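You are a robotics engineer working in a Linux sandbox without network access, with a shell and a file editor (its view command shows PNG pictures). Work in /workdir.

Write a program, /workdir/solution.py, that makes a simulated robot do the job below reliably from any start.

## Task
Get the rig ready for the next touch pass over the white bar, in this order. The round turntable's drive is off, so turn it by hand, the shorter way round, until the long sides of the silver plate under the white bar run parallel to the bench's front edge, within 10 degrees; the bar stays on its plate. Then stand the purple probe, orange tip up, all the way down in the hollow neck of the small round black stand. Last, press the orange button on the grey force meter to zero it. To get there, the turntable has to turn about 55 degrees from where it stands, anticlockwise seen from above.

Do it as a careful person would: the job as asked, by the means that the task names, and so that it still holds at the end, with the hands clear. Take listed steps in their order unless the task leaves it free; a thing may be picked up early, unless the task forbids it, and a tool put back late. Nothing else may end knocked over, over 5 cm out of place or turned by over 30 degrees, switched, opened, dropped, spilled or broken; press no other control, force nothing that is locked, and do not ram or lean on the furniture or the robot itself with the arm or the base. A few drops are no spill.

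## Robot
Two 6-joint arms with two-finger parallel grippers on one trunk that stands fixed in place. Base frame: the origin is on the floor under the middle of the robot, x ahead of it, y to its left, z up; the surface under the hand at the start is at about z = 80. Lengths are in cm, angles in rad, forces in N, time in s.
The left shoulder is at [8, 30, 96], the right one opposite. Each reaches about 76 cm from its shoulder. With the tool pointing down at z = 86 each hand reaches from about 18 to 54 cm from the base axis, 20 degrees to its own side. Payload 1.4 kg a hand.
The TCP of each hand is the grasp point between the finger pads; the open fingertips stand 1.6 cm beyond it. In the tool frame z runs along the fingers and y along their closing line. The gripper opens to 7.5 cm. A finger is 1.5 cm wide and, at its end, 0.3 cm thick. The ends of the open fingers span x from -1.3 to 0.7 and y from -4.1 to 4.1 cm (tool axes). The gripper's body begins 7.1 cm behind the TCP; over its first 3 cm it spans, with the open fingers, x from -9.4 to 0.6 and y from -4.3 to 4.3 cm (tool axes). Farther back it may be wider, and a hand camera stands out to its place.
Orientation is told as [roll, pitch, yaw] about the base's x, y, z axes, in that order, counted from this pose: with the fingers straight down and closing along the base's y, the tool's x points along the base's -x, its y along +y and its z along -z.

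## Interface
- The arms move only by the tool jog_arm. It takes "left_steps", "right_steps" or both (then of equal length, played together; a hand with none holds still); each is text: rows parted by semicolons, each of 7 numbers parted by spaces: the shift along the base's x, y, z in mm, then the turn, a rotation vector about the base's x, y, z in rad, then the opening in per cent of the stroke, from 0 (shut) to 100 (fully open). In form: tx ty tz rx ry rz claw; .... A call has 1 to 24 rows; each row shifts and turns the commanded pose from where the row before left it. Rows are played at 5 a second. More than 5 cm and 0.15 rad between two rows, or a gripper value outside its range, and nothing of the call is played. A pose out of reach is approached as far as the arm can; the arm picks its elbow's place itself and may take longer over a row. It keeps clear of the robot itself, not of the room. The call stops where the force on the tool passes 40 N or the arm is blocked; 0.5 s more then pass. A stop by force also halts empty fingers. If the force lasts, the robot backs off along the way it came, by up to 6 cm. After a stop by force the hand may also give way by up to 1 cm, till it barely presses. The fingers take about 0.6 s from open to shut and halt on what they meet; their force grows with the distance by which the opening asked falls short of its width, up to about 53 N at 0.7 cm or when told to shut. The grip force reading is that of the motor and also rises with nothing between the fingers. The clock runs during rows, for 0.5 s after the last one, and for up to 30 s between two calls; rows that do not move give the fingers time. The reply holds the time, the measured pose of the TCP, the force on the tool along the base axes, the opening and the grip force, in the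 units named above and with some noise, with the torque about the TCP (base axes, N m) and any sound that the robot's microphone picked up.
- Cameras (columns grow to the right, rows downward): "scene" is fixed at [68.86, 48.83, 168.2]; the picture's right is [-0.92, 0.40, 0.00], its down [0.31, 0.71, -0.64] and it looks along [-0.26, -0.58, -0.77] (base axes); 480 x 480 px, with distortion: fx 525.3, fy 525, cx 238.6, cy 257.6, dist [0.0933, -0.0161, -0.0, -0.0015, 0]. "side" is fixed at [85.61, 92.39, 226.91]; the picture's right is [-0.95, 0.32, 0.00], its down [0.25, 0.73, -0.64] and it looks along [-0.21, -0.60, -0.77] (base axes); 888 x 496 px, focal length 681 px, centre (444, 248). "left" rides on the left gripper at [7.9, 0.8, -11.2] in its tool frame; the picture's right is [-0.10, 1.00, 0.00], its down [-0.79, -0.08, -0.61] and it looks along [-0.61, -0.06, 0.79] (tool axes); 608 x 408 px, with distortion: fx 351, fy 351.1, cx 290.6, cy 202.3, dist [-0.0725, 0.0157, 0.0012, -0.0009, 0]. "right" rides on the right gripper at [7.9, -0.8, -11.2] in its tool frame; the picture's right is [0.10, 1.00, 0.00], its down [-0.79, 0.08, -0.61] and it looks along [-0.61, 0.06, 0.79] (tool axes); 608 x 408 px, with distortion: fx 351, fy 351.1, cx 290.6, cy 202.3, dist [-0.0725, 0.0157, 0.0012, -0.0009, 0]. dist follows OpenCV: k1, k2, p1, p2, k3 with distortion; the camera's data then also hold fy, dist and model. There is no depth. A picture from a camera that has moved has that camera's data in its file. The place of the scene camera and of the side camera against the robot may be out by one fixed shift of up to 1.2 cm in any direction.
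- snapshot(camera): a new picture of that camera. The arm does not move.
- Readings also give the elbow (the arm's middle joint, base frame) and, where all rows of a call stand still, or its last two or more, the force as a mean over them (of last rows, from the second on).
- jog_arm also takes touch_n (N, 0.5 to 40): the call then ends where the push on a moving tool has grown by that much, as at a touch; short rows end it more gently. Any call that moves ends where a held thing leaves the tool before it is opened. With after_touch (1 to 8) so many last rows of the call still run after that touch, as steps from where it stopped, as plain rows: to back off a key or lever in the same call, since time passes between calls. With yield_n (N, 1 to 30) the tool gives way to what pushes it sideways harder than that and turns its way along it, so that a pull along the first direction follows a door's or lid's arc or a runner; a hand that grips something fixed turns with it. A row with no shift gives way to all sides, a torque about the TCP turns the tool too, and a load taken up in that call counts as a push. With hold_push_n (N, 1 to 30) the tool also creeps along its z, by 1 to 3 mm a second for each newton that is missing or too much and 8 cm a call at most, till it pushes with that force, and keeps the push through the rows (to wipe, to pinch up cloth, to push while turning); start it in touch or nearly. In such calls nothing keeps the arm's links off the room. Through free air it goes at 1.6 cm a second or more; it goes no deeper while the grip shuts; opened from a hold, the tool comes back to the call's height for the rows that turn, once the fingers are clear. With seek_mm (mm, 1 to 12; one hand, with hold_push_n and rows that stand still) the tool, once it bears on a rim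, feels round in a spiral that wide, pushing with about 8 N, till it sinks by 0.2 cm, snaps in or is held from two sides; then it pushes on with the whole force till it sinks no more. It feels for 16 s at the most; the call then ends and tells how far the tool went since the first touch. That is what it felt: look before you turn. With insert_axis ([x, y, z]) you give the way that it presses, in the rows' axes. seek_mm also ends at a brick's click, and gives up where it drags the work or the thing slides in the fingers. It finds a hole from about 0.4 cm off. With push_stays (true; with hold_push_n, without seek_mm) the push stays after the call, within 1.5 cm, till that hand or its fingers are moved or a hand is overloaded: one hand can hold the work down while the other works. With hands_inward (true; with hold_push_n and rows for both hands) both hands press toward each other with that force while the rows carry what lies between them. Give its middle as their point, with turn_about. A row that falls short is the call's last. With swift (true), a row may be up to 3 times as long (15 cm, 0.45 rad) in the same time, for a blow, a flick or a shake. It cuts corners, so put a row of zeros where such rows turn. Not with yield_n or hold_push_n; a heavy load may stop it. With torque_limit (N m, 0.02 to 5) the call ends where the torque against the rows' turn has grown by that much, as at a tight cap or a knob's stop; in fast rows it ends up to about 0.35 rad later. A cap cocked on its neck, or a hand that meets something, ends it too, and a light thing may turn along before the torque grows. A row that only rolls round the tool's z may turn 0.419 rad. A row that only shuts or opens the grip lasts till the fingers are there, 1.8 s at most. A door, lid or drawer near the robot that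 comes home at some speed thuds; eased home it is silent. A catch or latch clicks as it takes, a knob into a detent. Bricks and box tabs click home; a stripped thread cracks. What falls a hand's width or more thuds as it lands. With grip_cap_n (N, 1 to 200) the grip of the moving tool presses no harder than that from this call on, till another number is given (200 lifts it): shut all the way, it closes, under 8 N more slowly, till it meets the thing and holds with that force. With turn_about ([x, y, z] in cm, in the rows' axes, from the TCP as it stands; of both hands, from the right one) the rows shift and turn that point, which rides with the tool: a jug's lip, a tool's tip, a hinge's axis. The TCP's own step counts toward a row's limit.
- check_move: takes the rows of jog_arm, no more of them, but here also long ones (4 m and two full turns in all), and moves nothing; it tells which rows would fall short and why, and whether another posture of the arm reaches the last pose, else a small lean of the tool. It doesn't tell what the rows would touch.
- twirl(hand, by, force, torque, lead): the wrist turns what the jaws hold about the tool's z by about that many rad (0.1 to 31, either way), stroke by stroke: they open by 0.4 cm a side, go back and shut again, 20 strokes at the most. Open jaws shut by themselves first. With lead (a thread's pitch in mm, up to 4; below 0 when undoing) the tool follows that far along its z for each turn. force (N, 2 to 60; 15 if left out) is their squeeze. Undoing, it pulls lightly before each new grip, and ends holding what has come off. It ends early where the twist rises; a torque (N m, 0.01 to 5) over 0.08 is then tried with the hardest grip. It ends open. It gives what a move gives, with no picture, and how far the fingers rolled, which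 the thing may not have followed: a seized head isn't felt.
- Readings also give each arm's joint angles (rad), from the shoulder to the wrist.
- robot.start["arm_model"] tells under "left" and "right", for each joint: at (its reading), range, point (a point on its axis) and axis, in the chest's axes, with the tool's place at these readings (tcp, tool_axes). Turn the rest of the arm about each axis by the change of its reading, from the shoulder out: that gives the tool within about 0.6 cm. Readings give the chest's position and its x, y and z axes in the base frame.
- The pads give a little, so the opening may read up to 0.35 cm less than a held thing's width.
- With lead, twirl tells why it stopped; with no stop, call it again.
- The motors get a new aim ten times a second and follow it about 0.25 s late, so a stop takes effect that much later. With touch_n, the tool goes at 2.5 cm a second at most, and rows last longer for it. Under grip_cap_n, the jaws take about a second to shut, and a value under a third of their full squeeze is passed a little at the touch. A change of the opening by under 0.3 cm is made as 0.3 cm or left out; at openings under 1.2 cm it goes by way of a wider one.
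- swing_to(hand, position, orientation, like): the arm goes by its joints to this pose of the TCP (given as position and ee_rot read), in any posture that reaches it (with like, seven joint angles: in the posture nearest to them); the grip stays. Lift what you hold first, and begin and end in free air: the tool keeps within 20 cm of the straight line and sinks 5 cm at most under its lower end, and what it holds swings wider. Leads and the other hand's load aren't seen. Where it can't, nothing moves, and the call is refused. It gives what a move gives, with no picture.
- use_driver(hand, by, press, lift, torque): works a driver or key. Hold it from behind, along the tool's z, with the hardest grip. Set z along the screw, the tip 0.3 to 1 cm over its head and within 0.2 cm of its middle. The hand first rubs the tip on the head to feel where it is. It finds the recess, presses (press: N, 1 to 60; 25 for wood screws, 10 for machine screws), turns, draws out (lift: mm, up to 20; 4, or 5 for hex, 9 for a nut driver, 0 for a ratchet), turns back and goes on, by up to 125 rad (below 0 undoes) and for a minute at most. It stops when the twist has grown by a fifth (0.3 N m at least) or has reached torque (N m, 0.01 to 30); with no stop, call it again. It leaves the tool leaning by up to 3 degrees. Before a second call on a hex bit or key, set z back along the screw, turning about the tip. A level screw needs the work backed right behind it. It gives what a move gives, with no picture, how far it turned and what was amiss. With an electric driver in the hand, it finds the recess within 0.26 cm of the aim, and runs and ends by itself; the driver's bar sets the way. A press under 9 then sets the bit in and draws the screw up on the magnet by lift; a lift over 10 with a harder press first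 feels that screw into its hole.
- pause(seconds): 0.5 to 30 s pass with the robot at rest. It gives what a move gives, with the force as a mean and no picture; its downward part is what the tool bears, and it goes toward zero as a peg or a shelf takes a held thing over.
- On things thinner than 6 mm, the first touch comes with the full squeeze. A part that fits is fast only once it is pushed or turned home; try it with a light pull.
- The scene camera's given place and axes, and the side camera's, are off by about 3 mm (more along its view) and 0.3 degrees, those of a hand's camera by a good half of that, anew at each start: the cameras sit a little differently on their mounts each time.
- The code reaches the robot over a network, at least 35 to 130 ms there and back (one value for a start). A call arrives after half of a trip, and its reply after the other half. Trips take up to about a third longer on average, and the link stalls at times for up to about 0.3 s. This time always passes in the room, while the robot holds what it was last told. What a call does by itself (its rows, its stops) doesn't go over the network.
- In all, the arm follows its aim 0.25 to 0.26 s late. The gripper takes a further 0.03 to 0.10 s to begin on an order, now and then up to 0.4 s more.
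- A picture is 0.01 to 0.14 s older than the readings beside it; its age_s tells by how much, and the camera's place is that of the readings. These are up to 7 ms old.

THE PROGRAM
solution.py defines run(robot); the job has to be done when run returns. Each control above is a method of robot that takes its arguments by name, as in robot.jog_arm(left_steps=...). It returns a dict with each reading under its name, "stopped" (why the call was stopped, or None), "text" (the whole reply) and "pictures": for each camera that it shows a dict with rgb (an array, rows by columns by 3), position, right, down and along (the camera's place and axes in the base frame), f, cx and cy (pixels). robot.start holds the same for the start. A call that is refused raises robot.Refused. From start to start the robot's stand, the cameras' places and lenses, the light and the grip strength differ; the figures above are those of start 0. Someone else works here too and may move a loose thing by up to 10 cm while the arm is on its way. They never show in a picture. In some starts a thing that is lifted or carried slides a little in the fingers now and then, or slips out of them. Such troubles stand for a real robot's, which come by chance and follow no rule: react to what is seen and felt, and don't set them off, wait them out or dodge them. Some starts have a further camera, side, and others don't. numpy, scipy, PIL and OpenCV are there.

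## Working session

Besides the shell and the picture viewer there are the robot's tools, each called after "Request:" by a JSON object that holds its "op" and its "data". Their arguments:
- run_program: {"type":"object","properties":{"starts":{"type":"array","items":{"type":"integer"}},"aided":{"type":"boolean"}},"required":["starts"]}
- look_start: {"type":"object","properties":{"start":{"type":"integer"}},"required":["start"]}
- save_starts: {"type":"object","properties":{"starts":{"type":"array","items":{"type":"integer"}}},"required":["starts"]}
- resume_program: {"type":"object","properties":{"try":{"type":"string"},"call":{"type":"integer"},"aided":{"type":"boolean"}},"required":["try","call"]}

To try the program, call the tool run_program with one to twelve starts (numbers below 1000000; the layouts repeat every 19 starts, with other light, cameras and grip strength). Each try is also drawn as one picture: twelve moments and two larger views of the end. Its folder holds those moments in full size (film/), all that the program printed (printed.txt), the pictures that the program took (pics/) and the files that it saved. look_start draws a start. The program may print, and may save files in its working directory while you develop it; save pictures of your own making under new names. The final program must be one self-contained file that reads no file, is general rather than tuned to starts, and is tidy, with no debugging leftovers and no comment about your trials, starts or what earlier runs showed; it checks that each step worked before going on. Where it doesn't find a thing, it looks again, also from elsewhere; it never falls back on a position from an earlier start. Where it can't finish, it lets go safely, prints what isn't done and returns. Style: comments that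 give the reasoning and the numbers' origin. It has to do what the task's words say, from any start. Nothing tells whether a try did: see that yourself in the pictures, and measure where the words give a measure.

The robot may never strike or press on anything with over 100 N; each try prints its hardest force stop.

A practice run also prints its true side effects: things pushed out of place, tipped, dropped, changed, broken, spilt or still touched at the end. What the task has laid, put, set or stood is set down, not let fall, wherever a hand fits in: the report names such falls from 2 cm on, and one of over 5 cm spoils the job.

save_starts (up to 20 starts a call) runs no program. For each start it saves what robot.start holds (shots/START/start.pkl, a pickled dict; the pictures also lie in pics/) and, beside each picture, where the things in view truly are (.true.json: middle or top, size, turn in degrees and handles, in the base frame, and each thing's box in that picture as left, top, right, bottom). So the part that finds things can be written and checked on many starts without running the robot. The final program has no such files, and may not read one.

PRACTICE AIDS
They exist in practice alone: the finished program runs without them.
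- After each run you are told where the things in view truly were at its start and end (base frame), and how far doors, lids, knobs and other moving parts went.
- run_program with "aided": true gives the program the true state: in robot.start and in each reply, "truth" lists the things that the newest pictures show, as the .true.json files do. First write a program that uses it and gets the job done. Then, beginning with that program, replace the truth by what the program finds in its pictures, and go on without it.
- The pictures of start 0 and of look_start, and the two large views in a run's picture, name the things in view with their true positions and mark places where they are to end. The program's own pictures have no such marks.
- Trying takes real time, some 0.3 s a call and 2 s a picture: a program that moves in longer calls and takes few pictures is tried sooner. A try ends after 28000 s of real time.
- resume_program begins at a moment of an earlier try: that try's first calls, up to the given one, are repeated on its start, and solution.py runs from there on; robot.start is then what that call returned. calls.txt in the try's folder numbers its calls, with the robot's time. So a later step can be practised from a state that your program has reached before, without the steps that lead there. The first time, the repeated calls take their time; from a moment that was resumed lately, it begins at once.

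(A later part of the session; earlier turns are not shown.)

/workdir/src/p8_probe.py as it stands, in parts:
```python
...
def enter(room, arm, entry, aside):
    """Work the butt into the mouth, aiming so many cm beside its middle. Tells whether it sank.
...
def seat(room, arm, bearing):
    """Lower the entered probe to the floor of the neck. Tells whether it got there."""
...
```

Request:
{"op": "run_program", "data": {"starts": [2,5,7,8], "aided": true}}

```text
start 2: the program ran to its end; ended at 150 s after 101 calls; force stops 0; side effects: none; picture: runs/024_start2/film.png
truly, at the start (base frame, cm): turntable middle [80.2, 4.7, 90.9], turned to 35.0 degrees (shut 0.0, open 90.0); touch probe middle [43.6, 15.0, 80.8], turned -90.0 degrees; probe stand well top [50.0, -5.0, 80.8], turned -90.0 degrees; tare button middle [67.5, -26.3, 85.2], slid to -0.0 (shut 0.0, open 0.4); rubber tip middle [37.1, 15.0, 80.8], turned -90.0 degrees; log button middle [63.7, -28.5, 85.2], slid to -0.0 (shut 0.0, open 0.4); plus jog button middle [64.2, 32.3, 85.6], slid to -0.0 (shut 0.0, open 0.4); minus jog button middle [64.2, 36.3, 85.6], slid to -0.0 (shut 0.0, open 0.4); sweep button middle [64.2, 40.7, 85.6], slid to -0.0 (shut 0.0, open 0.4); unit dial middle [66.3, -35.3, 85.7], turned to -40.0 degrees (shut -40.0, open 40.0); clear button middle [67.5, -30.7, 85.2], slid to -0.0 (shut 0.0, open 0.4); meter switch middle [66.3, -21.7, 85.7], turned to 60.0 degrees (shut 0.0, open 60.0); probe stand middle [50.0, -5.0, 82.7], turned -90.0 degrees; home button middle [64.2, 44.7, 85.6], slid to -0.0 (shut 0.0, open 0.4); stop knob middle [69.3, 29.9, 87.9], slid to 0.0 (shut 0.0, open 0.8); 20 g test weight middle [64.0, -46.3, 81.9], turned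 -90.0 degrees
truly, at the end (base frame, cm): turntable middle [80.4, 5.0, 90.9], turned to 92.4 degrees (shut 0.0, open 90.0); touch probe middle [50.0, -4.8, 87.2], turned -169.0 degrees; probe stand well top [50.0, -5.0, 80.8], turned -90.0 degrees; tare button middle [67.5, -26.3, 85.2], slid to -0.0 (shut 0.0, open 0.4); home button middle [64.2, 44.7, 85.6], slid to -0.0 (shut 0.0, open 0.4); sweep button middle [64.2, 40.7, 85.6], slid to -0.0 (shut 0.0, open 0.4); go button middle [64.2, 48.7, 85.6], slid to -0.0 (shut 0.0, open 0.4); minus jog button middle [64.2, 36.3, 85.6], slid to -0.0 (shut 0.0, open 0.4); plus jog button middle [64.2, 32.3, 85.6], slid to -0.0 (shut 0.0, open 0.4); 20 g test weight middle [64.0, -46.3, 81.9], turned -90.0 degrees; 50 g test weight middle [64.0, -49.1, 82.2], turned -90.0 degrees; 100 g test weight middle [64.0, -52.5, 82.6], turned -90.0 degrees; unit dial middle [66.3, -35.3, 85.7], turned to -40.0 degrees (shut -40.0, open 40.0); log button middle [63.7, -28.5, 85.2], slid to -0.0 (shut 0.0, open 0.4); weight block middle [64.0, -51.9, 80.8], turned -90.0 degrees; 200 g test weight middle [64.0, -56.5, 83.1], turned -90.0 degrees
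truly, parts that move: turntable turns from 0 (shut) to 90 (open) degrees: 35 at the start, 33.6 to 92.4 on the way, 92.4 at the end; tare button slides from 0 (shut) to 4 (open) mm: -0 at the start, -0 to 4 on the way, -0 at the end; log button slides from 0 (shut) to 4 (open) mm: -0 at the start, -0 to -0 on the way, -0 at the end; plus jog button slides from 0 (shut) to 4 (open) mm: -0 at the start, -0 to -0 on the way, -0 at the end; minus jog button slides from 0 (shut) to 4 (open) mm: -0 at the start, -0 to -0 on the way, -0 at the end; sweep button slides from 0 (shut) to 4 (open) mm: -0 at the start, -0 to -0 on the way, -0 at the end; unit dial turns from -40 (shut) to 40 (open) degrees: -40 at the start, -40 to -40 on the way, -40 at the end; clear button slides from 0 (shut) to 4 (open) mm: -0 at the start, -0 to -0 on the way, -0 at the end
Done: plate parallel to the front edge, probe in its stand, meter zeroed.

start 5: the program ran to its end; ended at 128 s after 94 calls; force stops 0; side effects: none; picture: runs/024_start5/film.png
truly, at the start (base frame, cm): turntable middle [75.2, 9.7, 90.9], turned to 35.0 degrees (shut 0.0, open 90.0); touch probe middle [38.6, 20.0, 80.8], turned -90.0 degrees; probe stand well top [45.0, 0.0, 80.8], turned -90.0 degrees; tare button middle [62.5, -21.3, 85.2], slid to -0.0 (shut 0.0, open 0.4); rubber tip middle [32.1, 20.0, 80.8], turned -90.0 degrees; log button middle [58.7, -23.5, 85.2], slid to -0.0 (shut 0.0, open 0.4); plus jog button middle [59.2, 37.3, 85.6], slid to -0.0 (shut 0.0, open 0.4); unit dial middle [61.3, -30.3, 85.7], turned to -40.0 degrees (shut -40.0, open 40.0); minus jog button middle [59.2, 41.3, 85.6], slid to -0.0 (shut 0.0, open 0.4); 20 g test weight middle [59.0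, -41.3, 81.9], turned -90.0 degrees; clear button middle [62.5, -25.7, 85.2], slid to -0.0 (shut 0.0, open 0.4); 50 g test weight middle [59.0, -44.1, 82.2], turned -90.0 degrees; stop knob middle [64.3, 34.9, 87.9], slid to 0.0 (shut 0.0, open 0.8); sweep button middle [59.2, 45.7, 85.6], slid to -0.0 (shut 0.0, open 0.4); meter switch middle [61.3, -16.7, 85.7], turned to 60.0 degrees (shut 0.0, open 60.0); weight block middle [59.0, -46.9, 80.8], turned -90.0 degrees
truly, at the end (base frame, cm): turntable middle [75.4, 10.0, 90.9], turned to 91.6 degrees (shut 0.0, open 90.0); touch probe middle [44.7, -0.7, 87.2], turned -17.0 degrees; probe stand well top [44.8, -0.5, 80.8], turned -89.0 degrees; tare button middle [62.5, -21.3, 85.2], slid to -0.0 (shut 0.0, open 0.4); minus jog button middle [59.2, 41.3, 85.6], slid to -0.0 (shut 0.0, open 0.4); sweep button middle [59.2, 45.7, 85.6], slid to -0.0 (shut 0.0, open 0.4); plus jog button middle [59.2, 37.3, 85.6], slid to -0.0 (shut 0.0, open 0.4); home button middle [59.2, 49.7, 85.6], slid to -0.0 (shut 0.0, open 0.4); 50 g test weight middle [59.0, -44.1, 82.2], turned -90.0 degrees; 100 g test weight middle [59.0, -47.5, 82.6], turned -90.0 degrees; 20 g test weight middle [59.0, -41.3, 81.9], turned -90.0 degrees; go button middle [59.2, 53.7, 85.6], slid to -0.0 (shut 0.0, open 0.4); 200 g test weight middle [59.0, -51.5, 83.1], turned -90.0 degrees; weight block middle [59.0, -46.9, 80.8], turned -90.0 degrees; speed dial middle [63.9, 47.3, 86.1], turned to 40.0 degrees (shut -40.0, open 40.0); unit dial middle [61.3, -30.3, 85.7], turned to -40.0 degrees (shut -40.0, open 40.0)
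truly, parts that move: turntable turns from 0 (shut) to 90 (open) degrees: 35 at the start, 32.5 to 91.6 on the way, 91.6 at the end; tare button slides from 0 (shut) to 4 (open) mm: -0 at the start, -0 to 4 on the way, -0 at the end; log button slides from 0 (shut) to 4 (open) mm: -0 at the start, -0 to -0 on the way, -0 at the end; plus jog button slides from 0 (shut) to 4 (open) mm: -0 at the start, -0 to -0 on the way, -0 at the end; unit dial turns from -40 (shut) to 40 (open) degrees: -40 at the start, -40 to -40 on the way, -40 at the end; minus jog button slides from 0 (shut) to 4 (open) mm: -0 at the start, -0 to -0 on the way, -0 at the end; clear button slides from 0 (shut) to 4 (open) mm: -0 at the start, -0 to -0 on the way, -0 at the end; stop knob slides from 0 (shut) to 8 (open) mm: 0 at the start, 0 to 0 on the way, 0 at the end
Done: plate parallel to the front edge, probe in its stand, meter zeroed.

start 7: the program ran to its end; ended at 144 s after 97 calls; force stops 0; side effects: none; picture: runs/024_start7/film.png
truly, at the start (base frame, cm): turntable middle [75.2, 4.7, 90.9], turned to 35.0 degrees (shut 0.0, open 90.0); touch probe middle [38.6, 15.0, 80.8], turned -90.0 degrees; probe stand well top [45.0, -5.0, 80.8], turned -90.0 degrees; tare button middle [62.5, -26.3, 85.2], slid to -0.0 (shut 0.0, open 0.4); rubber tip middle [32.1, 15.0, 80.8], turned -90.0 degrees; log button middle [58.7, -28.5, 85.2], slid to -0.0 (shut 0.0, open 0.4); plus jog button middle [59.2, 32.3, 85.6], slid to -0.0 (shut 0.0, open 0.4); minus jog button middle [59.2, 36.3, 85.6], slid to -0.0 (shut 0.0, open 0.4); sweep button middle [59.2, 40.7, 85.6], slid to -0.0 (shut 0.0, open 0.4); unit dial middle [61.3, -35.3, 85.7], turned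 to -40.0 degrees (shut -40.0, open 40.0); clear button middle [62.5, -30.7, 85.2], slid to -0.0 (shut 0.0, open 0.4); meter switch middle [61.3, -21.7, 85.7], turned to 60.0 degrees (shut 0.0, open 60.0); home button middle [59.2, 44.7, 85.6], slid to -0.0 (shut 0.0, open 0.4); stop knob middle [64.3, 29.9, 87.9], slid to 0.0 (shut 0.0, open 0.8); probe stand middle [45.0, -5.0, 82.7], turned -90.0 degrees; go button middle [59.2, 48.7, 85.6], slid to -0.0 (shut 0.0, open 0.4)
truly, at the end (base frame, cm): turntable middle [75.4, 5.0, 90.9], turned to 91.4 degrees (shut 0.0, open 90.0); touch probe middle [45.1, -4.7, 87.2], turned -169.0 degrees; probe stand well top [45.0, -4.9, 80.8], turned -89.0 degrees; tare button middle [62.5, -26.3, 85.2], slid to -0.0 (shut 0.0, open 0.4); home button middle [59.2, 44.7, 85.6], slid to -0.0 (shut 0.0, open 0.4); sweep button middle [59.2, 40.7, 85.6], slid to -0.0 (shut 0.0, open 0.4); go button middle [59.2, 48.7, 85.6], slid to -0.0 (shut 0.0, open 0.4); minus jog button middle [59.2, 36.3, 85.6], slid to -0.0 (shut 0.0, open 0.4); 20 g test weight middle [59.0, -46.3, 81.9], turned -90.0 degrees; 50 g test weight middle [59.0, -49.1, 82.2], turned -90.0 degrees; plus jog button middle [59.2, 32.3, 85.6], slid to -0.0 (shut 0.0, open 0.4); unit dial middle [61.3, -35.3, 85.7], turned to -40.0 degrees (shut -40.0, open 40.0); 100 g test weight middle [59.0, -52.5, 82.6], turned -90.0 degrees; log button middle [58.7, -28.5, 85.2], slid to -0.0 (shut 0.0, open 0.4); weight block middle [59.0, -51.9, 80.8], turned -90.0 degrees; 200 g test weight middle [59.0, -56.5, 83.1], turned -90.0 degrees
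truly, parts that move: turntable turns from 0 (shut) to 90 (open) degrees: 35 at the start, 32.8 to 91.4 on the way, 91.4 at the end; tare button slides from 0 (shut) to 4 (open) mm: -0 at the start, -0 to 4 on the way, -0 at the end; log button slides from 0 (shut) to 4 (open) mm: -0 at the start, -0 to -0 on the way, -0 at the end; plus jog button slides from 0 (shut) to 4 (open) mm: -0 at the start, -0 to -0 on the way, -0 at the end; minus jog button slides from 0 (shut) to 4 (open) mm: -0 at the start, -0 to -0 on the way, -0 at the end; sweep button slides from 0 (shut) to 4 (open) mm: -0 at the start, -0 to -0 on the way, -0 at the end; unit dial turns from -40 (shut) to 40 (open) degrees: -40 at the start, -40 to -40 on the way, -40 at the end; clear button slides from 0 (shut) to 4 (open) mm: -0 at the start, -0 to -0 on the way, -0 at the end
Done: plate parallel to the front edge, probe in its stand, meter zeroed.

start 8: the program ran to its end; ended at 152 s after 99 calls; force stops 0; side effects: none; picture: runs/024_start8/film.png
truly, at the start (base frame, cm): turntable middle [80.2, -0.3, 90.9], turned to 35.0 degrees (shut 0.0, open 90.0); touch probe middle [43.6, 10.0, 80.8], turned -90.0 degrees; probe stand well top [50.0, -10.0, 80.8], turned -90.0 degrees; tare button middle [67.5, -31.3, 85.2], slid to -0.0 (shut 0.0, open 0.4); rubber tip middle [37.1, 10.0, 80.8], turned -90.0 degrees; probe stand middle [50.0, -10.0, 82.7], turned -90.0 degrees; log button middle [63.7, -33.5, 85.2], slid to -0.0 (shut 0.0, open 0.4); minus jog button middle [64.2, 31.3, 85.6], slid to -0.0 (shut 0.0, open 0.4); plus jog button middle [64.2, 27.3, 85.6], slid to -0.0 (shut 0.0, open 0.4); sweep button middle [64.2, 35.7, 85.6], slid to -0.0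 (shut 0.0, open 0.4); home button middle [64.2, 39.7, 85.6], slid to -0.0 (shut 0.0, open 0.4); meter switch middle [66.3, -26.7, 85.7], turned to 60.0 degrees (shut 0.0, open 60.0); go button middle [64.2, 43.7, 85.6], slid to -0.0 (shut 0.0, open 0.4); clear button middle [67.5, -35.7, 85.2], slid to -0.0 (shut 0.0, open 0.4); unit dial middle [66.3, -40.3, 85.7], turned to -40.0 degrees (shut -40.0, open 40.0); stop knob middle [69.3, 24.9, 87.9], slid to 0.0 (shut 0.0, open 0.8)
truly, at the end (base frame, cm): turntable middle [80.4, 0.0, 90.9], turned to 90.0 degrees (shut 0.0, open 90.0); touch probe middle [50.1, -9.8, 87.2], turned -172.0 degrees; probe stand well top [50.0, -9.9, 80.8], turned -90.0 degrees; tare button middle [67.5, -31.3, 85.2], slid to -0.0 (shut 0.0, open 0.4); go button middle [64.2, 43.7, 85.6], slid to -0.0 (shut 0.0, open 0.4); home button middle [64.2, 39.7, 85.6], slid to -0.0 (shut 0.0, open 0.4); log button middle [63.7, -33.5, 85.2], slid to -0.0 (shut 0.0, open 0.4); sweep button middle [64.2, 35.7, 85.6], slid to -0.0 (shut 0.0, open 0.4); unit dial middle [66.3, -40.3, 85.7], turned to -40.0 degrees (shut -40.0, open 40.0); 20 g test weight middle [64.0, -51.3, 81.9], turned -90.0 degrees; minus jog button middle [64.2, 31.3, 85.6], slid to -0.0 (shut 0.0, open 0.4); 50 g test weight middle [64.0, -54.1, 82.2], turned -90.0 degrees; clear button middle [67.5, -35.7, 85.2], slid to -0.0 (shut 0.0, open 0.4); 100 g test weight middle [64.0, -57.5, 82.6], turned -90.0 degrees; plus jog button middle [64.2, 27.3, 85.6], slid to -0.0 (shut 0.0, open 0.4); rubber tip middle [50.1, -9.8, 93.7], turned -172.0 degrees
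truly, parts that move: turntable turns from 0 (shut) to 90 (open) degrees: 35 at the start, 32.8 to 90 on the way, 90 at the end; tare button slides from 0 (shut) to 4 (open) mm: -0 at the start, -0 to 4 on the way, -0 at the end; log button slides from 0 (shut) to 4 (open) mm: -0 at the start, -0 to -0 on the way, -0 at the end; minus jog button slides from 0 (shut) to 4 (open) mm: -0 at the start, -0 to -0 on the way, -0 at the end; plus jog button slides from 0 (shut) to 4 (open) mm: -0 at the start, -0 to -0 on the way, -0 at the end; sweep button slides from 0 (shut) to 4 (open) mm: -0 at the start, -0 to -0 on the way, -0 at the end; home button slides from 0 (shut) to 4 (open) mm: -0 at the start, -0 to -0 on the way, -0 at the end; meter switch turns from 0 (shut) to 60 (open) degrees: 60 at the start, 60 to 60 on the way, 60 at the end
Done: plate parallel to the front edge, probe in its stand, meter zeroed.
```

```bash
cd /workdir
for s in 2 5 7 8; do grep -c "enter.settle" runs/024_start$s/log.txt; grep "find_neck\|find_seated" runs/024_start$s/log.txt | cut -c1-150 | head -4; done
```

```text
2
    find_neck 063_right: [50.   -4.91 79.85] z[-0.  0.  1.] x0.1 [25/32 7/22] 0.1s
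    find_seated_probe 077_right: [49.98 -4.8  81.48] z[ 0.02 -0.02  1.  ] x0.1 [44/52] stand [49.92 -4.93 80.52] 161/216 0.3s
1
    find_neck 059_left: [45.19 -0.64 79.86] z[-0. -0.  1.] x0.5 [28/30 2/28] 0.1s
    find_seated_probe 072_left: [44.86 -0.59 81.14] z[0.   0.01 1.  ] x0.4 [46/52] stand [44.99 -0.52 80.26] 172/216 0.3s
1
    find_neck 061_right: [45.03 -4.71 79.63] z[-0.  0.  1.] x0.2 [25/31 9/24] 0.1s
    find_seated_probe 073_right: [44.94 -4.55 81.03] z[ 0.01 -0.02  1.  ] x0.2 [42/52] stand [44.9  -4.84 80.18] 166/216 0.3s
2
    find_neck 062_right: [50.45 -9.92 80.09] z[-0. -0.  1.] x-0.0 [28/30 3/30] 0.1s
    find_seated_probe 075_right: [ 50.4  -10.03  81.42] z[ 0.02 -0.02  1.  ] x0.0 [49/52] stand [ 50.37 -10.01  80.4 ] 181/216 0.3s
```

Request:
{"op": "run_program", "data": {"starts": [6,10,11,12,13,14,15,16], "aided": true}}

```text
start 6: the program ran to its end; ended at 147 s after 99 calls; force stops 0; side effects: none; picture: runs/025_start6/film.png
truly, at the start (base frame, cm): turntable middle [80.2, 4.7, 90.9], turned to 35.0 degrees (shut 0.0, open 90.0); touch probe middle [43.6, 15.0, 80.8], turned -90.0 degrees; probe stand well top [50.0, -5.0, 80.8], turned -90.0 degrees; tare button middle [67.5, -26.3, 85.2], slid to -0.0 (shut 0.0, open 0.4); rubber tip middle [37.1, 15.0, 80.8], turned -90.0 degrees; log button middle [63.7, -28.5, 85.2], slid to -0.0 (shut 0.0, open 0.4); plus jog button middle [64.2, 32.3, 85.6], slid to -0.0 (shut 0.0, open 0.4); minus jog button middle [64.2, 36.3, 85.6], slid to -0.0 (shut 0.0, open 0.4); sweep button middle [64.2, 40.7, 85.6], slid to -0.0 (shut 0.0, open 0.4); unit dial middle [66.3, -35.3, 85.7], turned to -40.0 degrees (shut -40.0, open 40.0); clear button middle [67.5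, -30.7, 85.2], slid to -0.0 (shut 0.0, open 0.4); meter switch middle [66.3, -21.7, 85.7], turned to 60.0 degrees (shut 0.0, open 60.0); probe stand middle [50.0, -5.0, 82.7], turned -90.0 degrees; home button middle [64.2, 44.7, 85.6], slid to -0.0 (shut 0.0, open 0.4); stop knob middle [69.3, 29.9, 87.9], slid to 0.0 (shut 0.0, open 0.8); 20 g test weight middle [64.0, -46.3, 81.9], turned -90.0 degrees
truly, at the end (base frame, cm): turntable middle [80.4, 5.0, 90.9], turned to 92.0 degrees (shut 0.0, open 90.0); touch probe middle [50.4, -5.0, 87.2], turned 48.0 degrees; probe stand well top [50.2, -5.1, 80.8], turned -90.0 degrees; tare button middle [67.5, -26.3, 85.2], slid to -0.0 (shut 0.0, open 0.4); home button middle [64.2, 44.7, 85.6], slid to -0.0 (shut 0.0, open 0.4); sweep button middle [64.2, 40.7, 85.6], slid to -0.0 (shut 0.0, open 0.4); go button middle [64.2, 48.7, 85.6], slid to -0.0 (shut 0.0, open 0.4); minus jog button middle [64.2, 36.3, 85.6], slid to -0.0 (shut 0.0, open 0.4); 20 g test weight middle [64.0, -46.3, 81.9], turned -90.0 degrees; 50 g test weight middle [64.0, -49.1, 82.2], turned -90.0 degrees; plus jog button middle [64.2, 32.3, 85.6], slid to -0.0 (shut 0.0, open 0.4); 100 g test weight middle [64.0, -52.5, 82.6], turned -90.0 degrees; unit dial middle [66.3, -35.3, 85.7], turned to -40.0 degrees (shut -40.0, open 40.0); log button middle [63.7, -28.5, 85.2], slid to -0.0 (shut 0.0, open 0.4); weight block middle [64.0, -51.9, 80.8], turned -90.0 degrees; 200 g test weight middle [64.0, -56.5, 83.1], turned -90.0 degrees
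truly, parts that move: turntable turns from 0 (shut) to 90 (open) degrees: 35 at the start, 31.6 to 92 on the way, 92 at the end; tare button slides from 0 (shut) to 4 (open) mm: -0 at the start, -0 to 4 on the way, -0 at the end; log button slides from 0 (shut) to 4 (open) mm: -0 at the start, -0 to -0 on the way, -0 at the end; plus jog button slides from 0 (shut) to 4 (open) mm: -0 at the start, -0 to -0 on the way, -0 at the end; minus jog button slides from 0 (shut) to 4 (open) mm: -0 at the start, -0 to -0 on the way, -0 at the end; sweep button slides from 0 (shut) to 4 (open) mm: -0 at the start, -0 to -0 on the way, -0 at the end; unit dial turns from -40 (shut) to 40 (open) degrees: -40 at the start, -40 to -40 on the way, -40 at the end; clear button slides from 0 (shut) to 4 (open) mm: -0 at the start, -0 to -0 on the way, -0 at the end
Done: plate parallel to the front edge, probe in its stand, meter zeroed.

start 10: the program ran to its end; ended at 138 s after 82 calls; force stops 0; side effects: none; picture: runs/025_start10/film.png
truly, at the start (base frame, cm): turntable middle [80.2, 4.7, 90.9], turned to 35.0 degrees (shut 0.0, open 90.0); touch probe middle [43.6, 15.0, 80.8], turned -90.0 degrees; probe stand well top [50.0, -5.0, 80.8], turned -90.0 degrees; tare button middle [67.5, -26.3, 85.2], slid to -0.0 (shut 0.0, open 0.4); rubber tip middle [37.1, 15.0, 80.8], turned -90.0 degrees; log button middle [63.7, -28.5, 85.2], slid to -0.0 (shut 0.0, open 0.4); plus jog button middle [64.2, 32.3, 85.6], slid to -0.0 (shut 0.0, open 0.4); minus jog button middle [64.2, 36.3, 85.6], slid to -0.0 (shut 0.0, open 0.4); sweep button middle [64.2, 40.7, 85.6], slid to -0.0 (shut 0.0, open 0.4); unit dial middle [66.3, -35.3, 85.7], turned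 to -40.0 degrees (shut -40.0, open 40.0); clear button middle [67.5, -30.7, 85.2], slid to -0.0 (shut 0.0, open 0.4); meter switch middle [66.3, -21.7, 85.7], turned to 60.0 degrees (shut 0.0, open 60.0); probe stand middle [50.0, -5.0, 82.7], turned -90.0 degrees; home button middle [64.2, 44.7, 85.6], slid to -0.0 (shut 0.0, open 0.4); stop knob middle [69.3, 29.9, 87.9], slid to 0.0 (shut 0.0, open 0.8); 20 g test weight middle [64.0, -46.3, 81.9], turned -90.0 degrees
truly, at the end (base frame, cm): turntable middle [80.4, 5.0, 90.9], turned to 91.4 degrees (shut 0.0, open 90.0); touch probe middle [46.8, 15.6, 80.8], turned -91.0 degrees; probe stand well top [50.0, -5.0, 80.8], turned -90.0 degrees; tare button middle [67.5, -26.3, 85.2], slid to -0.0 (shut 0.0, open 0.4); home button middle [64.2, 44.7, 85.6], slid to -0.0 (shut 0.0, open 0.4); sweep button middle [64.2, 40.7, 85.6], slid to -0.0 (shut 0.0, open 0.4); go button middle [64.2, 48.7, 85.6], slid to -0.0 (shut 0.0, open 0.4); minus jog button middle [64.2, 36.3, 85.6], slid to -0.0 (shut 0.0, open 0.4); rubber tip middle [40.3, 15.7, 80.8], turned -91.0 degrees; plus jog button middle [64.2, 32.3, 85.6], slid to -0.0 (shut 0.0, open 0.4); 20 g test weight middle [64.0, -46.3, 81.9], turned -90.0 degrees; 50 g test weight middle [64.0, -49.1, 82.2], turned -90.0 degrees; 100 g test weight middle [64.0, -52.5, 82.6], turned -90.0 degrees; log button middle [63.7, -28.5, 85.2], slid to -0.0 (shut 0.0, open 0.4); unit dial middle [66.3, -35.3, 85.7], turned to -40.0 degrees (shut -40.0, open 40.0); weight block middle [64.0, -51.9, 80.8], turned -90.0 degrees
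truly, parts that move: turntable turns from 0 (shut) to 90 (open) degrees: 35 at the start, 32.7 to 91.4 on the way, 91.4 at the end; tare button slides from 0 (shut) to 4 (open) mm: -0 at the start, -0 to -0 on the way, -0 at the end; log button slides from 0 (shut) to 4 (open) mm: -0 at the start, -0 to -0 on the way, -0 at the end; plus jog button slides from 0 (shut) to 4 (open) mm: -0 at the start, -0 to -0 on the way, -0 at the end; minus jog button slides from 0 (shut) to 4 (open) mm: -0 at the start, -0 to -0 on the way, -0 at the end; sweep button slides from 0 (shut) to 4 (open) mm: -0 at the start, -0 to -0 on the way, -0 at the end; unit dial turns from -40 (shut) to 40 (open) degrees: -40 at the start, -40 to -40 on the way, -40 at the end; clear button slides from 0 (shut) to 4 (open) mm: -0 at the start, -0 to -0 on the way, -0 at the end
Not done: stand the probe, zero the meter (the holding hand does not see the stand).

start 11: the program ran to its end; ended at 143 s after 94 calls; force stops 0; side effects: none; picture: runs/025_start11/film.png
truly, at the start (base frame, cm): turntable middle [75.2, 4.7, 90.9], turned to 35.0 degrees (shut 0.0, open 90.0); touch probe middle [38.6, 15.0, 80.8], turned -90.0 degrees; probe stand well top [45.0, -5.0, 80.8], turned -90.0 degrees; tare button middle [62.5, -26.3, 85.2], slid to -0.0 (shut 0.0, open 0.4); rubber tip middle [32.1, 15.0, 80.8], turned -90.0 degrees; log button middle [58.7, -28.5, 85.2], slid to -0.0 (shut 0.0, open 0.4); plus jog button middle [59.2, 32.3, 85.6], slid to -0.0 (shut 0.0, open 0.4); minus jog button middle [59.2, 36.3, 85.6], slid to -0.0 (shut 0.0, open 0.4); sweep button middle [59.2, 40.7, 85.6], slid to -0.0 (shut 0.0, open 0.4); unit dial middle [61.3,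 -35.3, 85.7], turned to -40.0 degrees (shut -40.0, open 40.0); clear button middle [62.5, -30.7, 85.2], slid to -0.0 (shut 0.0, open 0.4); meter switch middle [61.3, -21.7, 85.7], turned to 60.0 degrees (shut 0.0, open 60.0); home button middle [59.2, 44.7, 85.6], slid to -0.0 (shut 0.0, open 0.4); stop knob middle [64.3, 29.9, 87.9], slid to 0.0 (shut 0.0, open 0.8); 20 g test weight middle [59.0, -46.3, 81.9], turned -90.0 degrees; probe stand middle [45.0, -5.0, 82.7], turned -90.0 degrees
truly, at the end (base frame, cm): turntable middle [75.4, 5.0, 90.9], turned to 89.6 degrees (shut 0.0, open 90.0); touch probe middle [45.4, -5.2, 87.2], turned 39.0 degrees; probe stand well top [45.2, -5.2, 80.8], turned -90.0 degrees; tare button middle [62.5, -26.3, 85.2], slid to -0.0 (shut 0.0, open 0.4); home button middle [59.2, 44.7, 85.6], slid to -0.0 (shut 0.0, open 0.4); sweep button middle [59.2, 40.7, 85.6], slid to -0.0 (shut 0.0, open 0.4); go button middle [59.2, 48.7, 85.6], slid to -0.0 (shut 0.0, open 0.4); minus jog button middle [59.2, 36.3, 85.6], slid to -0.0 (shut 0.0, open 0.4); 20 g test weight middle [59.0, -46.3, 81.9], turned -90.0 degrees; 50 g test weight middle [59.0, -49.1, 82.2], turned -90.0 degrees; unit dial middle [61.3, -35.3, 85.7], turned to -40.0 degrees (shut -40.0, open 40.0); 100 g test weight middle [59.0, -52.5, 82.6], turned -90.0 degrees; plus jog button middle [59.2, 32.3, 85.6], slid to -0.0 (shut 0.0, open 0.4); log button middle [58.7, -28.5, 85.2], slid to -0.0 (shut 0.0, open 0.4); weight block middle [59.0, -51.9, 80.8], turned -90.0 degrees; 200 g test weight middle [59.0, -56.5, 83.1], turned -90.0 degrees
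truly, parts that move: turntable turns from 0 (shut) to 90 (open) degrees: 35 at the start, 32 to 89.6 on the way, 89.6 at the end; tare button slides from 0 (shut) to 4 (open) mm: -0 at the start, -0 to 4 on the way, -0 at the end; log button slides from 0 (shut) to 4 (open) mm: -0 at the start, -0 to -0 on the way, -0 at the end; plus jog button slides from 0 (shut) to 4 (open) mm: -0 at the start, -0 to -0 on the way, -0 at the end; minus jog button slides from 0 (shut) to 4 (open) mm: -0 at the start, -0 to -0 on the way, -0 at the end; sweep button slides from 0 (shut) to 4 (open) mm: -0 at the start, -0 to -0 on the way, -0 at the end; unit dial turns from -40 (shut) to 40 (open) degrees: -40 at the start, -40 to -40 on the way, -40 at the end; clear button slides from 0 (shut) to 4 (open) mm: -0 at the start, -0 to -0 on the way, -0 at the end
Done: plate parallel to the front edge, probe in its stand, meter zeroed.

start 12: the program ran to its end; ended at 229 s after 165 calls; force stops 0; side effects: none; picture: runs/025_start12/film.png
truly, at the start (base frame, cm): turntable middle [80.2, 4.7, 90.9], turned to 35.0 degrees (shut 0.0, open 90.0); touch probe middle [43.6, 15.0, 80.8], turned -90.0 degrees; probe stand well top [50.0, -5.0, 80.8], turned -90.0 degrees; tare button middle [67.5, -26.3, 85.2], slid to -0.0 (shut 0.0, open 0.4); rubber tip middle [37.1, 15.0, 80.8], turned -90.0 degrees; log button middle [63.7, -28.5, 85.2], slid to -0.0 (shut 0.0, open 0.4); plus jog button middle [64.2, 32.3, 85.6], slid to -0.0 (shut 0.0, open 0.4); minus jog button middle [64.2, 36.3, 85.6], slid to -0.0 (shut 0.0, open 0.4); sweep button middle [64.2, 40.7, 85.6], slid to -0.0 (shut 0.0, open 0.4); unit dial middle [66.3, -35.3, 85.7],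 turned to -40.0 degrees (shut -40.0, open 40.0); clear button middle [67.5, -30.7, 85.2], slid to -0.0 (shut 0.0, open 0.4); meter switch middle [66.3, -21.7, 85.7], turned to 60.0 degrees (shut 0.0, open 60.0); probe stand middle [50.0, -5.0, 82.7], turned -90.0 degrees; home button middle [64.2, 44.7, 85.6], slid to -0.0 (shut 0.0, open 0.4); stop knob middle [69.3, 29.9, 87.9], slid to 0.0 (shut 0.0, open 0.8); 20 g test weight middle [64.0, -46.3, 81.9], turned -90.0 degrees
truly, at the end (base frame, cm): turntable middle [80.4, 5.0, 90.9], turned to 89.5 degrees (shut 0.0, open 90.0); touch probe middle [49.9, -4.3, 87.2], turned -146.0 degrees; probe stand well top [49.9, -4.5, 80.8], turned -90.0 degrees; tare button middle [67.5, -26.3, 85.2], slid to -0.0 (shut 0.0, open 0.4); home button middle [64.2, 44.7, 85.6], slid to -0.0 (shut 0.0, open 0.4); sweep button middle [64.2, 40.7, 85.6], slid to -0.0 (shut 0.0, open 0.4); go button middle [64.2, 48.7, 85.6], slid to -0.0 (shut 0.0, open 0.4); minus jog button middle [64.2, 36.3, 85.6], slid to -0.0 (shut 0.0, open 0.4); 20 g test weight middle [64.0, -46.3, 81.9], turned -90.0 degrees; 50 g test weight middle [64.0, -49.1, 82.2], turned -90.0 degrees; plus jog button middle [64.2, 32.3, 85.6], slid to -0.0 (shut 0.0, open 0.4); 100 g test weight middle [64.0, -52.5, 82.6], turned -90.0 degrees; unit dial middle [66.3, -35.3, 85.7], turned to -40.0 degrees (shut -40.0, open 40.0); log button middle [63.7, -28.5, 85.2], slid to -0.0 (shut 0.0, open 0.4); weight block middle [64.0, -51.9, 80.8], turned -90.0 degrees; 200 g test weight middle [64.0, -56.5, 83.1], turned -90.0 degrees
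truly, parts that move: turntable turns from 0 (shut) to 90 (open) degrees: 35 at the start, 34.2 to 90 on the way, 89.5 at the end; tare button slides from 0 (shut) to 4 (open) mm: -0 at the start, -0 to 4 on the way, -0 at the end; log button slides from 0 (shut) to 4 (open) mm: -0 at the start, -0 to -0 on the way, -0 at the end; plus jog button slides from 0 (shut) to 4 (open) mm: -0 at the start, -0 to -0 on the way, -0 at the end; minus jog button slides from 0 (shut) to 4 (open) mm: -0 at the start, -0 to -0 on the way, -0 at the end; sweep button slides from 0 (shut) to 4 (open) mm: -0 at the start, -0 to -0 on the way, -0 at the end; unit dial turns from -40 (shut) to 40 (open) degrees: -40 at the start, -40 to -40 on the way, -40 at the end; clear button slides from 0 (shut) to 4 (open) mm: -0 at the start, -0 to -0 on the way, -0 at the end
Done: plate parallel to the front edge, probe in its stand, meter zeroed.

start 13: the program ran to its end; ended at 149 s after 99 calls; force stops 0; side effects: none; picture: runs/025_start13/film.png
truly, at the start (base frame, cm): turntable middle [75.2, 4.7, 90.9], turned to 35.0 degrees (shut 0.0, open 90.0); touch probe middle [38.6, 15.0, 80.8], turned -90.0 degrees; probe stand well top [45.0, -5.0, 80.8], turned -90.0 degrees; tare button middle [62.5, -26.3, 85.2], slid to -0.0 (shut 0.0, open 0.4); rubber tip middle [32.1, 15.0, 80.8], turned -90.0 degrees; log button middle [58.7, -28.5, 85.2], slid to -0.0 (shut 0.0, open 0.4); plus jog button middle [59.2, 32.3, 85.6], slid to -0.0 (shut 0.0, open 0.4); minus jog button middle [59.2, 36.3, 85.6], slid to -0.0 (shut 0.0, open 0.4); unit dial middle [61.3, -35.3, 85.7], turned to -40.0 degrees (shut -40.0, open 40.0); sweep button middle [59.2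, 40.7, 85.6], slid to -0.0 (shut 0.0, open 0.4); clear button middle [62.5, -30.7, 85.2], slid to -0.0 (shut 0.0, open 0.4); meter switch middle [61.3, -21.7, 85.7], turned to 60.0 degrees (shut 0.0, open 60.0); stop knob middle [64.3, 29.9, 87.9], slid to 0.0 (shut 0.0, open 0.8); home button middle [59.2, 44.7, 85.6], slid to -0.0 (shut 0.0, open 0.4); 20 g test weight middle [59.0, -46.3, 81.9], turned -90.0 degrees; probe stand middle [45.0, -5.0, 82.7], turned -90.0 degrees
truly, at the end (base frame, cm): turntable middle [75.4, 5.0, 90.9], turned to 93.2 degrees (shut 0.0, open 90.0); touch probe middle [45.8, -5.2, 87.2], turned 60.0 degrees; probe stand well top [45.6, -5.2, 80.8], turned -89.0 degrees; tare button middle [62.5, -26.3, 85.2], slid to -0.0 (shut 0.0, open 0.4); home button middle [59.2, 44.7, 85.6], slid to -0.0 (shut 0.0, open 0.4); sweep button middle [59.2, 40.7, 85.6], slid to -0.0 (shut 0.0, open 0.4); go button middle [59.2, 48.7, 85.6], slid to -0.0 (shut 0.0, open 0.4); minus jog button middle [59.2, 36.3, 85.6], slid to -0.0 (shut 0.0, open 0.4); 20 g test weight middle [59.0, -46.3, 81.9], turned -90.0 degrees; 50 g test weight middle [59.0, -49.1, 82.2], turned -90.0 degrees; plus jog button middle [59.2, 32.3, 85.6], slid to -0.0 (shut 0.0, open 0.4); unit dial middle [61.3, -35.3, 85.7], turned to -40.0 degrees (shut -40.0, open 40.0); 100 g test weight middle [59.0, -52.5, 82.6], turned -90.0 degrees; log button middle [58.7, -28.5, 85.2], slid to -0.0 (shut 0.0, open 0.4); weight block middle [59.0, -51.9, 80.8], turned -90.0 degrees; 200 g test weight middle [59.0, -56.5, 83.1], turned -90.0 degrees
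truly, parts that move: turntable turns from 0 (shut) to 90 (open) degrees: 35 at the start, 31.7 to 93.2 on the way, 93.2 at the end; tare button slides from 0 (shut) to 4 (open) mm: -0 at the start, -0 to 4 on the way, -0 at the end; log button slides from 0 (shut) to 4 (open) mm: -0 at the start, -0 to -0 on the way, -0 at the end; plus jog button slides from 0 (shut) to 4 (open) mm: -0 at the start, -0 to -0 on the way, -0 at the end; minus jog button slides from 0 (shut) to 4 (open) mm: -0 at the start, -0 to -0 on the way, -0 at the end; unit dial turns from -40 (shut) to 40 (open) degrees: -40 at the start, -40 to -40 on the way, -40 at the end; sweep button slides from 0 (shut) to 4 (open) mm: -0 at the start, -0 to -0 on the way, -0 at the end; clear button slides from 0 (shut) to 4 (open) mm: -0 at the start, -0 to -0 on the way, -0 at the end
Done: plate parallel to the front edge, probe in its stand, meter zeroed.

start 14: the program ran to its end; ended at 158 s after 113 calls; force stops 0; side effects: probe stand was pushed out of place; picture: runs/025_start14/film.png
truly, at the start (base frame, cm): turntable middle [75.2, 4.7, 90.9], turned to 35.0 degrees (shut 0.0, open 90.0); touch probe middle [38.6, 15.0, 80.8], turned -90.0 degrees; probe stand well top [45.0, -5.0, 80.8], turned -90.0 degrees; tare button middle [62.5, -26.3, 85.2], slid to -0.0 (shut 0.0, open 0.4); log button middle [58.7, -28.5, 85.2], slid to -0.0 (shut 0.0, open 0.4); rubber tip middle [32.1, 15.0, 80.8], turned -90.0 degrees; plus jog button middle [59.2, 32.3, 85.6], slid to -0.0 (shut 0.0, open 0.4); minus jog button middle [59.2, 36.3, 85.6], slid to -0.0 (shut 0.0, open 0.4); unit dial middle [61.3, -35.3, 85.7], turned to -40.0 degrees (shut -40.0, open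 40.0); sweep button middle [59.2, 40.7, 85.6], slid to -0.0 (shut 0.0, open 0.4); clear button middle [62.5, -30.7, 85.2], slid to -0.0 (shut 0.0, open 0.4); meter switch middle [61.3, -21.7, 85.7], turned to 60.0 degrees (shut 0.0, open 60.0); home button middle [59.2, 44.7, 85.6], slid to -0.0 (shut 0.0, open 0.4); stop knob middle [64.3, 29.9, 87.9], slid to 0.0 (shut 0.0, open 0.8); 20 g test weight middle [59.0, -46.3, 81.9], turned -90.0 degrees; probe stand middle [45.0, -5.0, 82.7], turned -90.0 degrees
truly, at the end (base frame, cm): turntable middle [75.4, 5.0, 90.9], turned to 90.0 degrees (shut 0.0, open 90.0); touch probe middle [40.5, -3.0, 87.2], turned -30.0 degrees; probe stand well top [40.4, -2.8, 80.8], turned -74.0 degrees; tare button middle [62.5, -26.3, 85.2], slid to -0.0 (shut 0.0, open 0.4); home button middle [59.2, 44.7, 85.6], slid to -0.0 (shut 0.0, open 0.4); sweep button middle [59.2, 40.7, 85.6], slid to -0.0 (shut 0.0, open 0.4); go button middle [59.2, 48.7, 85.6], slid to -0.0 (shut 0.0, open 0.4); minus jog button middle [59.2, 36.3, 85.6], slid to -0.0 (shut 0.0, open 0.4); plus jog button middle [59.2, 32.3, 85.6], slid to -0.0 (shut 0.0, open 0.4); 20 g test weight middle [59.0, -46.3, 81.9], turned -90.0 degrees; 50 g test weight middle [59.0, -49.1, 82.2], turned -90.0 degrees; 100 g test weight middle [59.0, -52.5, 82.6], turned -90.0 degrees; unit dial middle [61.3, -35.3, 85.7], turned to -40.0 degrees (shut -40.0, open 40.0); speed dial middle [63.9, 42.3, 86.1], turned to 40.0 degrees (shut -40.0, open 40.0); weight block middle [59.0, -51.9, 80.8], turned -90.0 degrees; 200 g test weight middle [59.0, -56.5, 83.1], turned -90.0 degrees
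truly, parts that move: turntable turns from 0 (shut) to 90 (open) degrees: 35 at the start, 31.7 to 90 on the way, 90 at the end; tare button slides from 0 (shut) to 4 (open) mm: -0 at the start, -0 to 4 on the way, -0 at the end; log button slides from 0 (shut) to 4 (open) mm: -0 at the start, -0 to -0 on the way, -0 at the end; plus jog button slides from 0 (shut) to 4 (open) mm: -0 at the start, -0 to -0 on the way, -0 at the end; minus jog button slides from 0 (shut) to 4 (open) mm: -0 at the start, -0 to -0 on the way, -0 at the end; unit dial turns from -40 (shut) to 40 (open) degrees: -40 at the start, -40 to -40 on the way, -40 at the end; sweep button slides from 0 (shut) to 4 (open) mm: -0 at the start, -0 to -0 on the way, -0 at the end; clear button slides from 0 (shut) to 4 (open) mm: -0 at the start, -0 to -0 on the way, -0 at the end
Done: plate parallel to the front edge, probe in its stand, meter zeroed.

start 15: the program ran to its end; ended at 162 s after 108 calls; force stops 0; side effects: none; picture: runs/025_start15/film.png
truly, at the start (base frame, cm): turntable middle [75.2, 4.7, 90.9], turned to 35.0 degrees (shut 0.0, open 90.0); touch probe middle [38.6, 15.0, 80.8], turned -90.0 degrees; probe stand well top [45.0, -5.0, 80.8], turned -90.0 degrees; tare button middle [62.5, -26.3, 85.2], slid to -0.0 (shut 0.0, open 0.4); rubber tip middle [32.1, 15.0, 80.8], turned -90.0 degrees; log button middle [58.7, -28.5, 85.2], slid to -0.0 (shut 0.0, open 0.4); plus jog button middle [59.2, 32.3, 85.6], slid to -0.0 (shut 0.0, open 0.4); minus jog button middle [59.2, 36.3, 85.6], slid to -0.0 (shut 0.0, open 0.4); unit dial middle [61.3, -35.3, 85.7], turned to -40.0 degrees (shut -40.0, open 40.0); sweep button middle [59.2,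 40.7, 85.6], slid to -0.0 (shut 0.0, open 0.4); clear button middle [62.5, -30.7, 85.2], slid to -0.0 (shut 0.0, open 0.4); meter switch middle [61.3, -21.7, 85.7], turned to 60.0 degrees (shut 0.0, open 60.0); stop knob middle [64.3, 29.9, 87.9], slid to 0.0 (shut 0.0, open 0.8); home button middle [59.2, 44.7, 85.6], slid to -0.0 (shut 0.0, open 0.4); 20 g test weight middle [59.0, -46.3, 81.9], turned -90.0 degrees; probe stand middle [45.0, -5.0, 82.7], turned -90.0 degrees
truly, at the end (base frame, cm): turntable middle [75.4, 5.0, 90.9], turned to 90.8 degrees (shut 0.0, open 90.0); touch probe middle [45.7, -5.1, 87.2], turned 52.0 degrees; probe stand well top [45.7, -5.2, 80.8], turned -90.0 degrees; tare button middle [62.5, -26.3, 85.2], slid to -0.0 (shut 0.0, open 0.4); home button middle [59.2, 44.7, 85.6], slid to -0.0 (shut 0.0, open 0.4); sweep button middle [59.2, 40.7, 85.6], slid to -0.0 (shut 0.0, open 0.4); go button middle [59.2, 48.7, 85.6], slid to -0.0 (shut 0.0, open 0.4); minus jog button middle [59.2, 36.3, 85.6], slid to -0.0 (shut 0.0, open 0.4); 20 g test weight middle [59.0, -46.3, 81.9], turned -90.0 degrees; 50 g test weight middle [59.0, -49.1, 82.2], turned -90.0 degrees; plus jog button middle [59.2, 32.3, 85.6], slid to -0.0 (shut 0.0, open 0.4); unit dial middle [61.3, -35.3, 85.7], turned to -40.0 degrees (shut -40.0, open 40.0); 100 g test weight middle [59.0, -52.5, 82.6], turned -90.0 degrees; log button middle [58.7, -28.5, 85.2], slid to -0.0 (shut 0.0, open 0.4); weight block middle [59.0, -51.9, 80.8], turned -90.0 degrees; 200 g test weight middle [59.0, -56.5, 83.1], turned -90.0 degrees
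truly, parts that move: turntable turns from 0 (shut) to 90 (open) degrees: 35 at the start, 32.9 to 90.8 on the way, 90.8 at the end; tare button slides from 0 (shut) to 4 (open) mm: -0 at the start, -0 to 4 on the way, -0 at the end; log button slides from 0 (shut) to 4 (open) mm: -0 at the start, -0 to -0 on the way, -0 at the end; plus jog button slides from 0 (shut) to 4 (open) mm: -0 at the start, -0 to -0 on the way, -0 at the end; minus jog button slides from 0 (shut) to 4 (open) mm: -0 at the start, -0 to -0 on the way, -0 at the end; unit dial turns from -40 (shut) to 40 (open) degrees: -40 at the start, -40 to -40 on the way, -40 at the end; sweep button slides from 0 (shut) to 4 (open) mm: -0 at the start, -0 to -0 on the way, -0 at the end; clear button slides from 0 (shut) to 4 (open) mm: -0 at the start, -0 to -0 on the way, -0 at the end
Done: plate parallel to the front edge, probe in its stand, meter zeroed.

start 16: the program ran to its end; ended at 172 s after 87 calls; force stops 0; side effects: none; picture: runs/025_start16/film.png
truly, at the start (base frame, cm): turntable middle [75.2, 4.7, 90.9], turned to 35.0 degrees (shut 0.0, open 90.0); touch probe middle [38.6, 15.0, 80.8], turned -90.0 degrees; probe stand well top [45.0, -5.0, 80.8], turned -90.0 degrees; tare button middle [62.5, -26.3, 85.2], slid to -0.0 (shut 0.0, open 0.4); rubber tip middle [32.1, 15.0, 80.8], turned -90.0 degrees; log button middle [58.7, -28.5, 85.2], slid to -0.0 (shut 0.0, open 0.4); plus jog button middle [59.2, 32.3, 85.6], slid to -0.0 (shut 0.0, open 0.4); minus jog button middle [59.2, 36.3, 85.6], slid to -0.0 (shut 0.0, open 0.4); unit dial middle [61.3, -35.3, 85.7], turned to -40.0 degrees (shut -40.0, open 40.0); sweep button middle [59.2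, 40.7, 85.6], slid to -0.0 (shut 0.0, open 0.4); clear button middle [62.5, -30.7, 85.2], slid to -0.0 (shut 0.0, open 0.4); meter switch middle [61.3, -21.7, 85.7], turned to 60.0 degrees (shut 0.0, open 60.0); home button middle [59.2, 44.7, 85.6], slid to -0.0 (shut 0.0, open 0.4); stop knob middle [64.3, 29.9, 87.9], slid to 0.0 (shut 0.0, open 0.8); 20 g test weight middle [59.0, -46.3, 81.9], turned -90.0 degrees; probe stand middle [45.0, -5.0, 82.7], turned -90.0 degrees
truly, at the end (base frame, cm): turntable middle [75.4, 5.0, 90.9], turned to 94.0 degrees (shut 0.0, open 90.0); touch probe middle [42.1, 15.6, 80.8], turned -91.0 degrees; probe stand well top [45.0, -5.0, 80.8], turned -90.0 degrees; tare button middle [62.5, -26.3, 85.2], slid to -0.0 (shut 0.0, open 0.4); home button middle [59.2, 44.7, 85.6], slid to -0.0 (shut 0.0, open 0.4); sweep button middle [59.2, 40.7, 85.6], slid to -0.0 (shut 0.0, open 0.4); go button middle [59.2, 48.7, 85.6], slid to -0.0 (shut 0.0, open 0.4); minus jog button middle [59.2, 36.3, 85.6], slid to -0.0 (shut 0.0, open 0.4); 20 g test weight middle [59.0, -46.3, 81.9], turned -90.0 degrees; plus jog button middle [59.2, 32.3, 85.6], slid to -0.0 (shut 0.0, open 0.4); 50 g test weight middle [59.0, -49.1, 82.2], turned -90.0 degrees; unit dial middle [61.3, -35.3, 85.7], turned to -40.0 degrees (shut -40.0, open 40.0); log button middle [58.7, -28.5, 85.2], slid to -0.0 (shut 0.0, open 0.4); 100 g test weight middle [59.0, -52.5, 82.6], turned -90.0 degrees; weight block middle [59.0, -51.9, 80.8], turned -90.0 degrees; speed dial middle [63.9, 42.3, 86.1], turned to 40.0 degrees (shut -40.0, open 40.0)
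truly, parts that move: turntable turns from 0 (shut) to 90 (open) degrees: 35 at the start, 31.9 to 94 on the way, 94 at the end; tare button slides from 0 (shut) to 4 (open) mm: -0 at the start, -0 to -0 on the way, -0 at the end; log button slides from 0 (shut) to 4 (open) mm: -0 at the start, -0 to -0 on the way, -0 at the end; plus jog button slides from 0 (shut) to 4 (open) mm: -0 at the start, -0 to -0 on the way, -0 at the end; minus jog button slides from 0 (shut) to 4 (open) mm: -0 at the start, -0 to -0 on the way, -0 at the end; unit dial turns from -40 (shut) to 40 (open) degrees: -40 at the start, -40 to -40 on the way, -40 at the end; sweep button slides from 0 (shut) to 4 (open) mm: -0 at the start, -0 to -0 on the way, -0 at the end; clear button slides from 0 (shut) to 4 (open) mm: -0 at the start, -0 to -0 on the way, -0 at the end
Not done: stand the probe, zero the meter (the holding hand does not see the stand).
```

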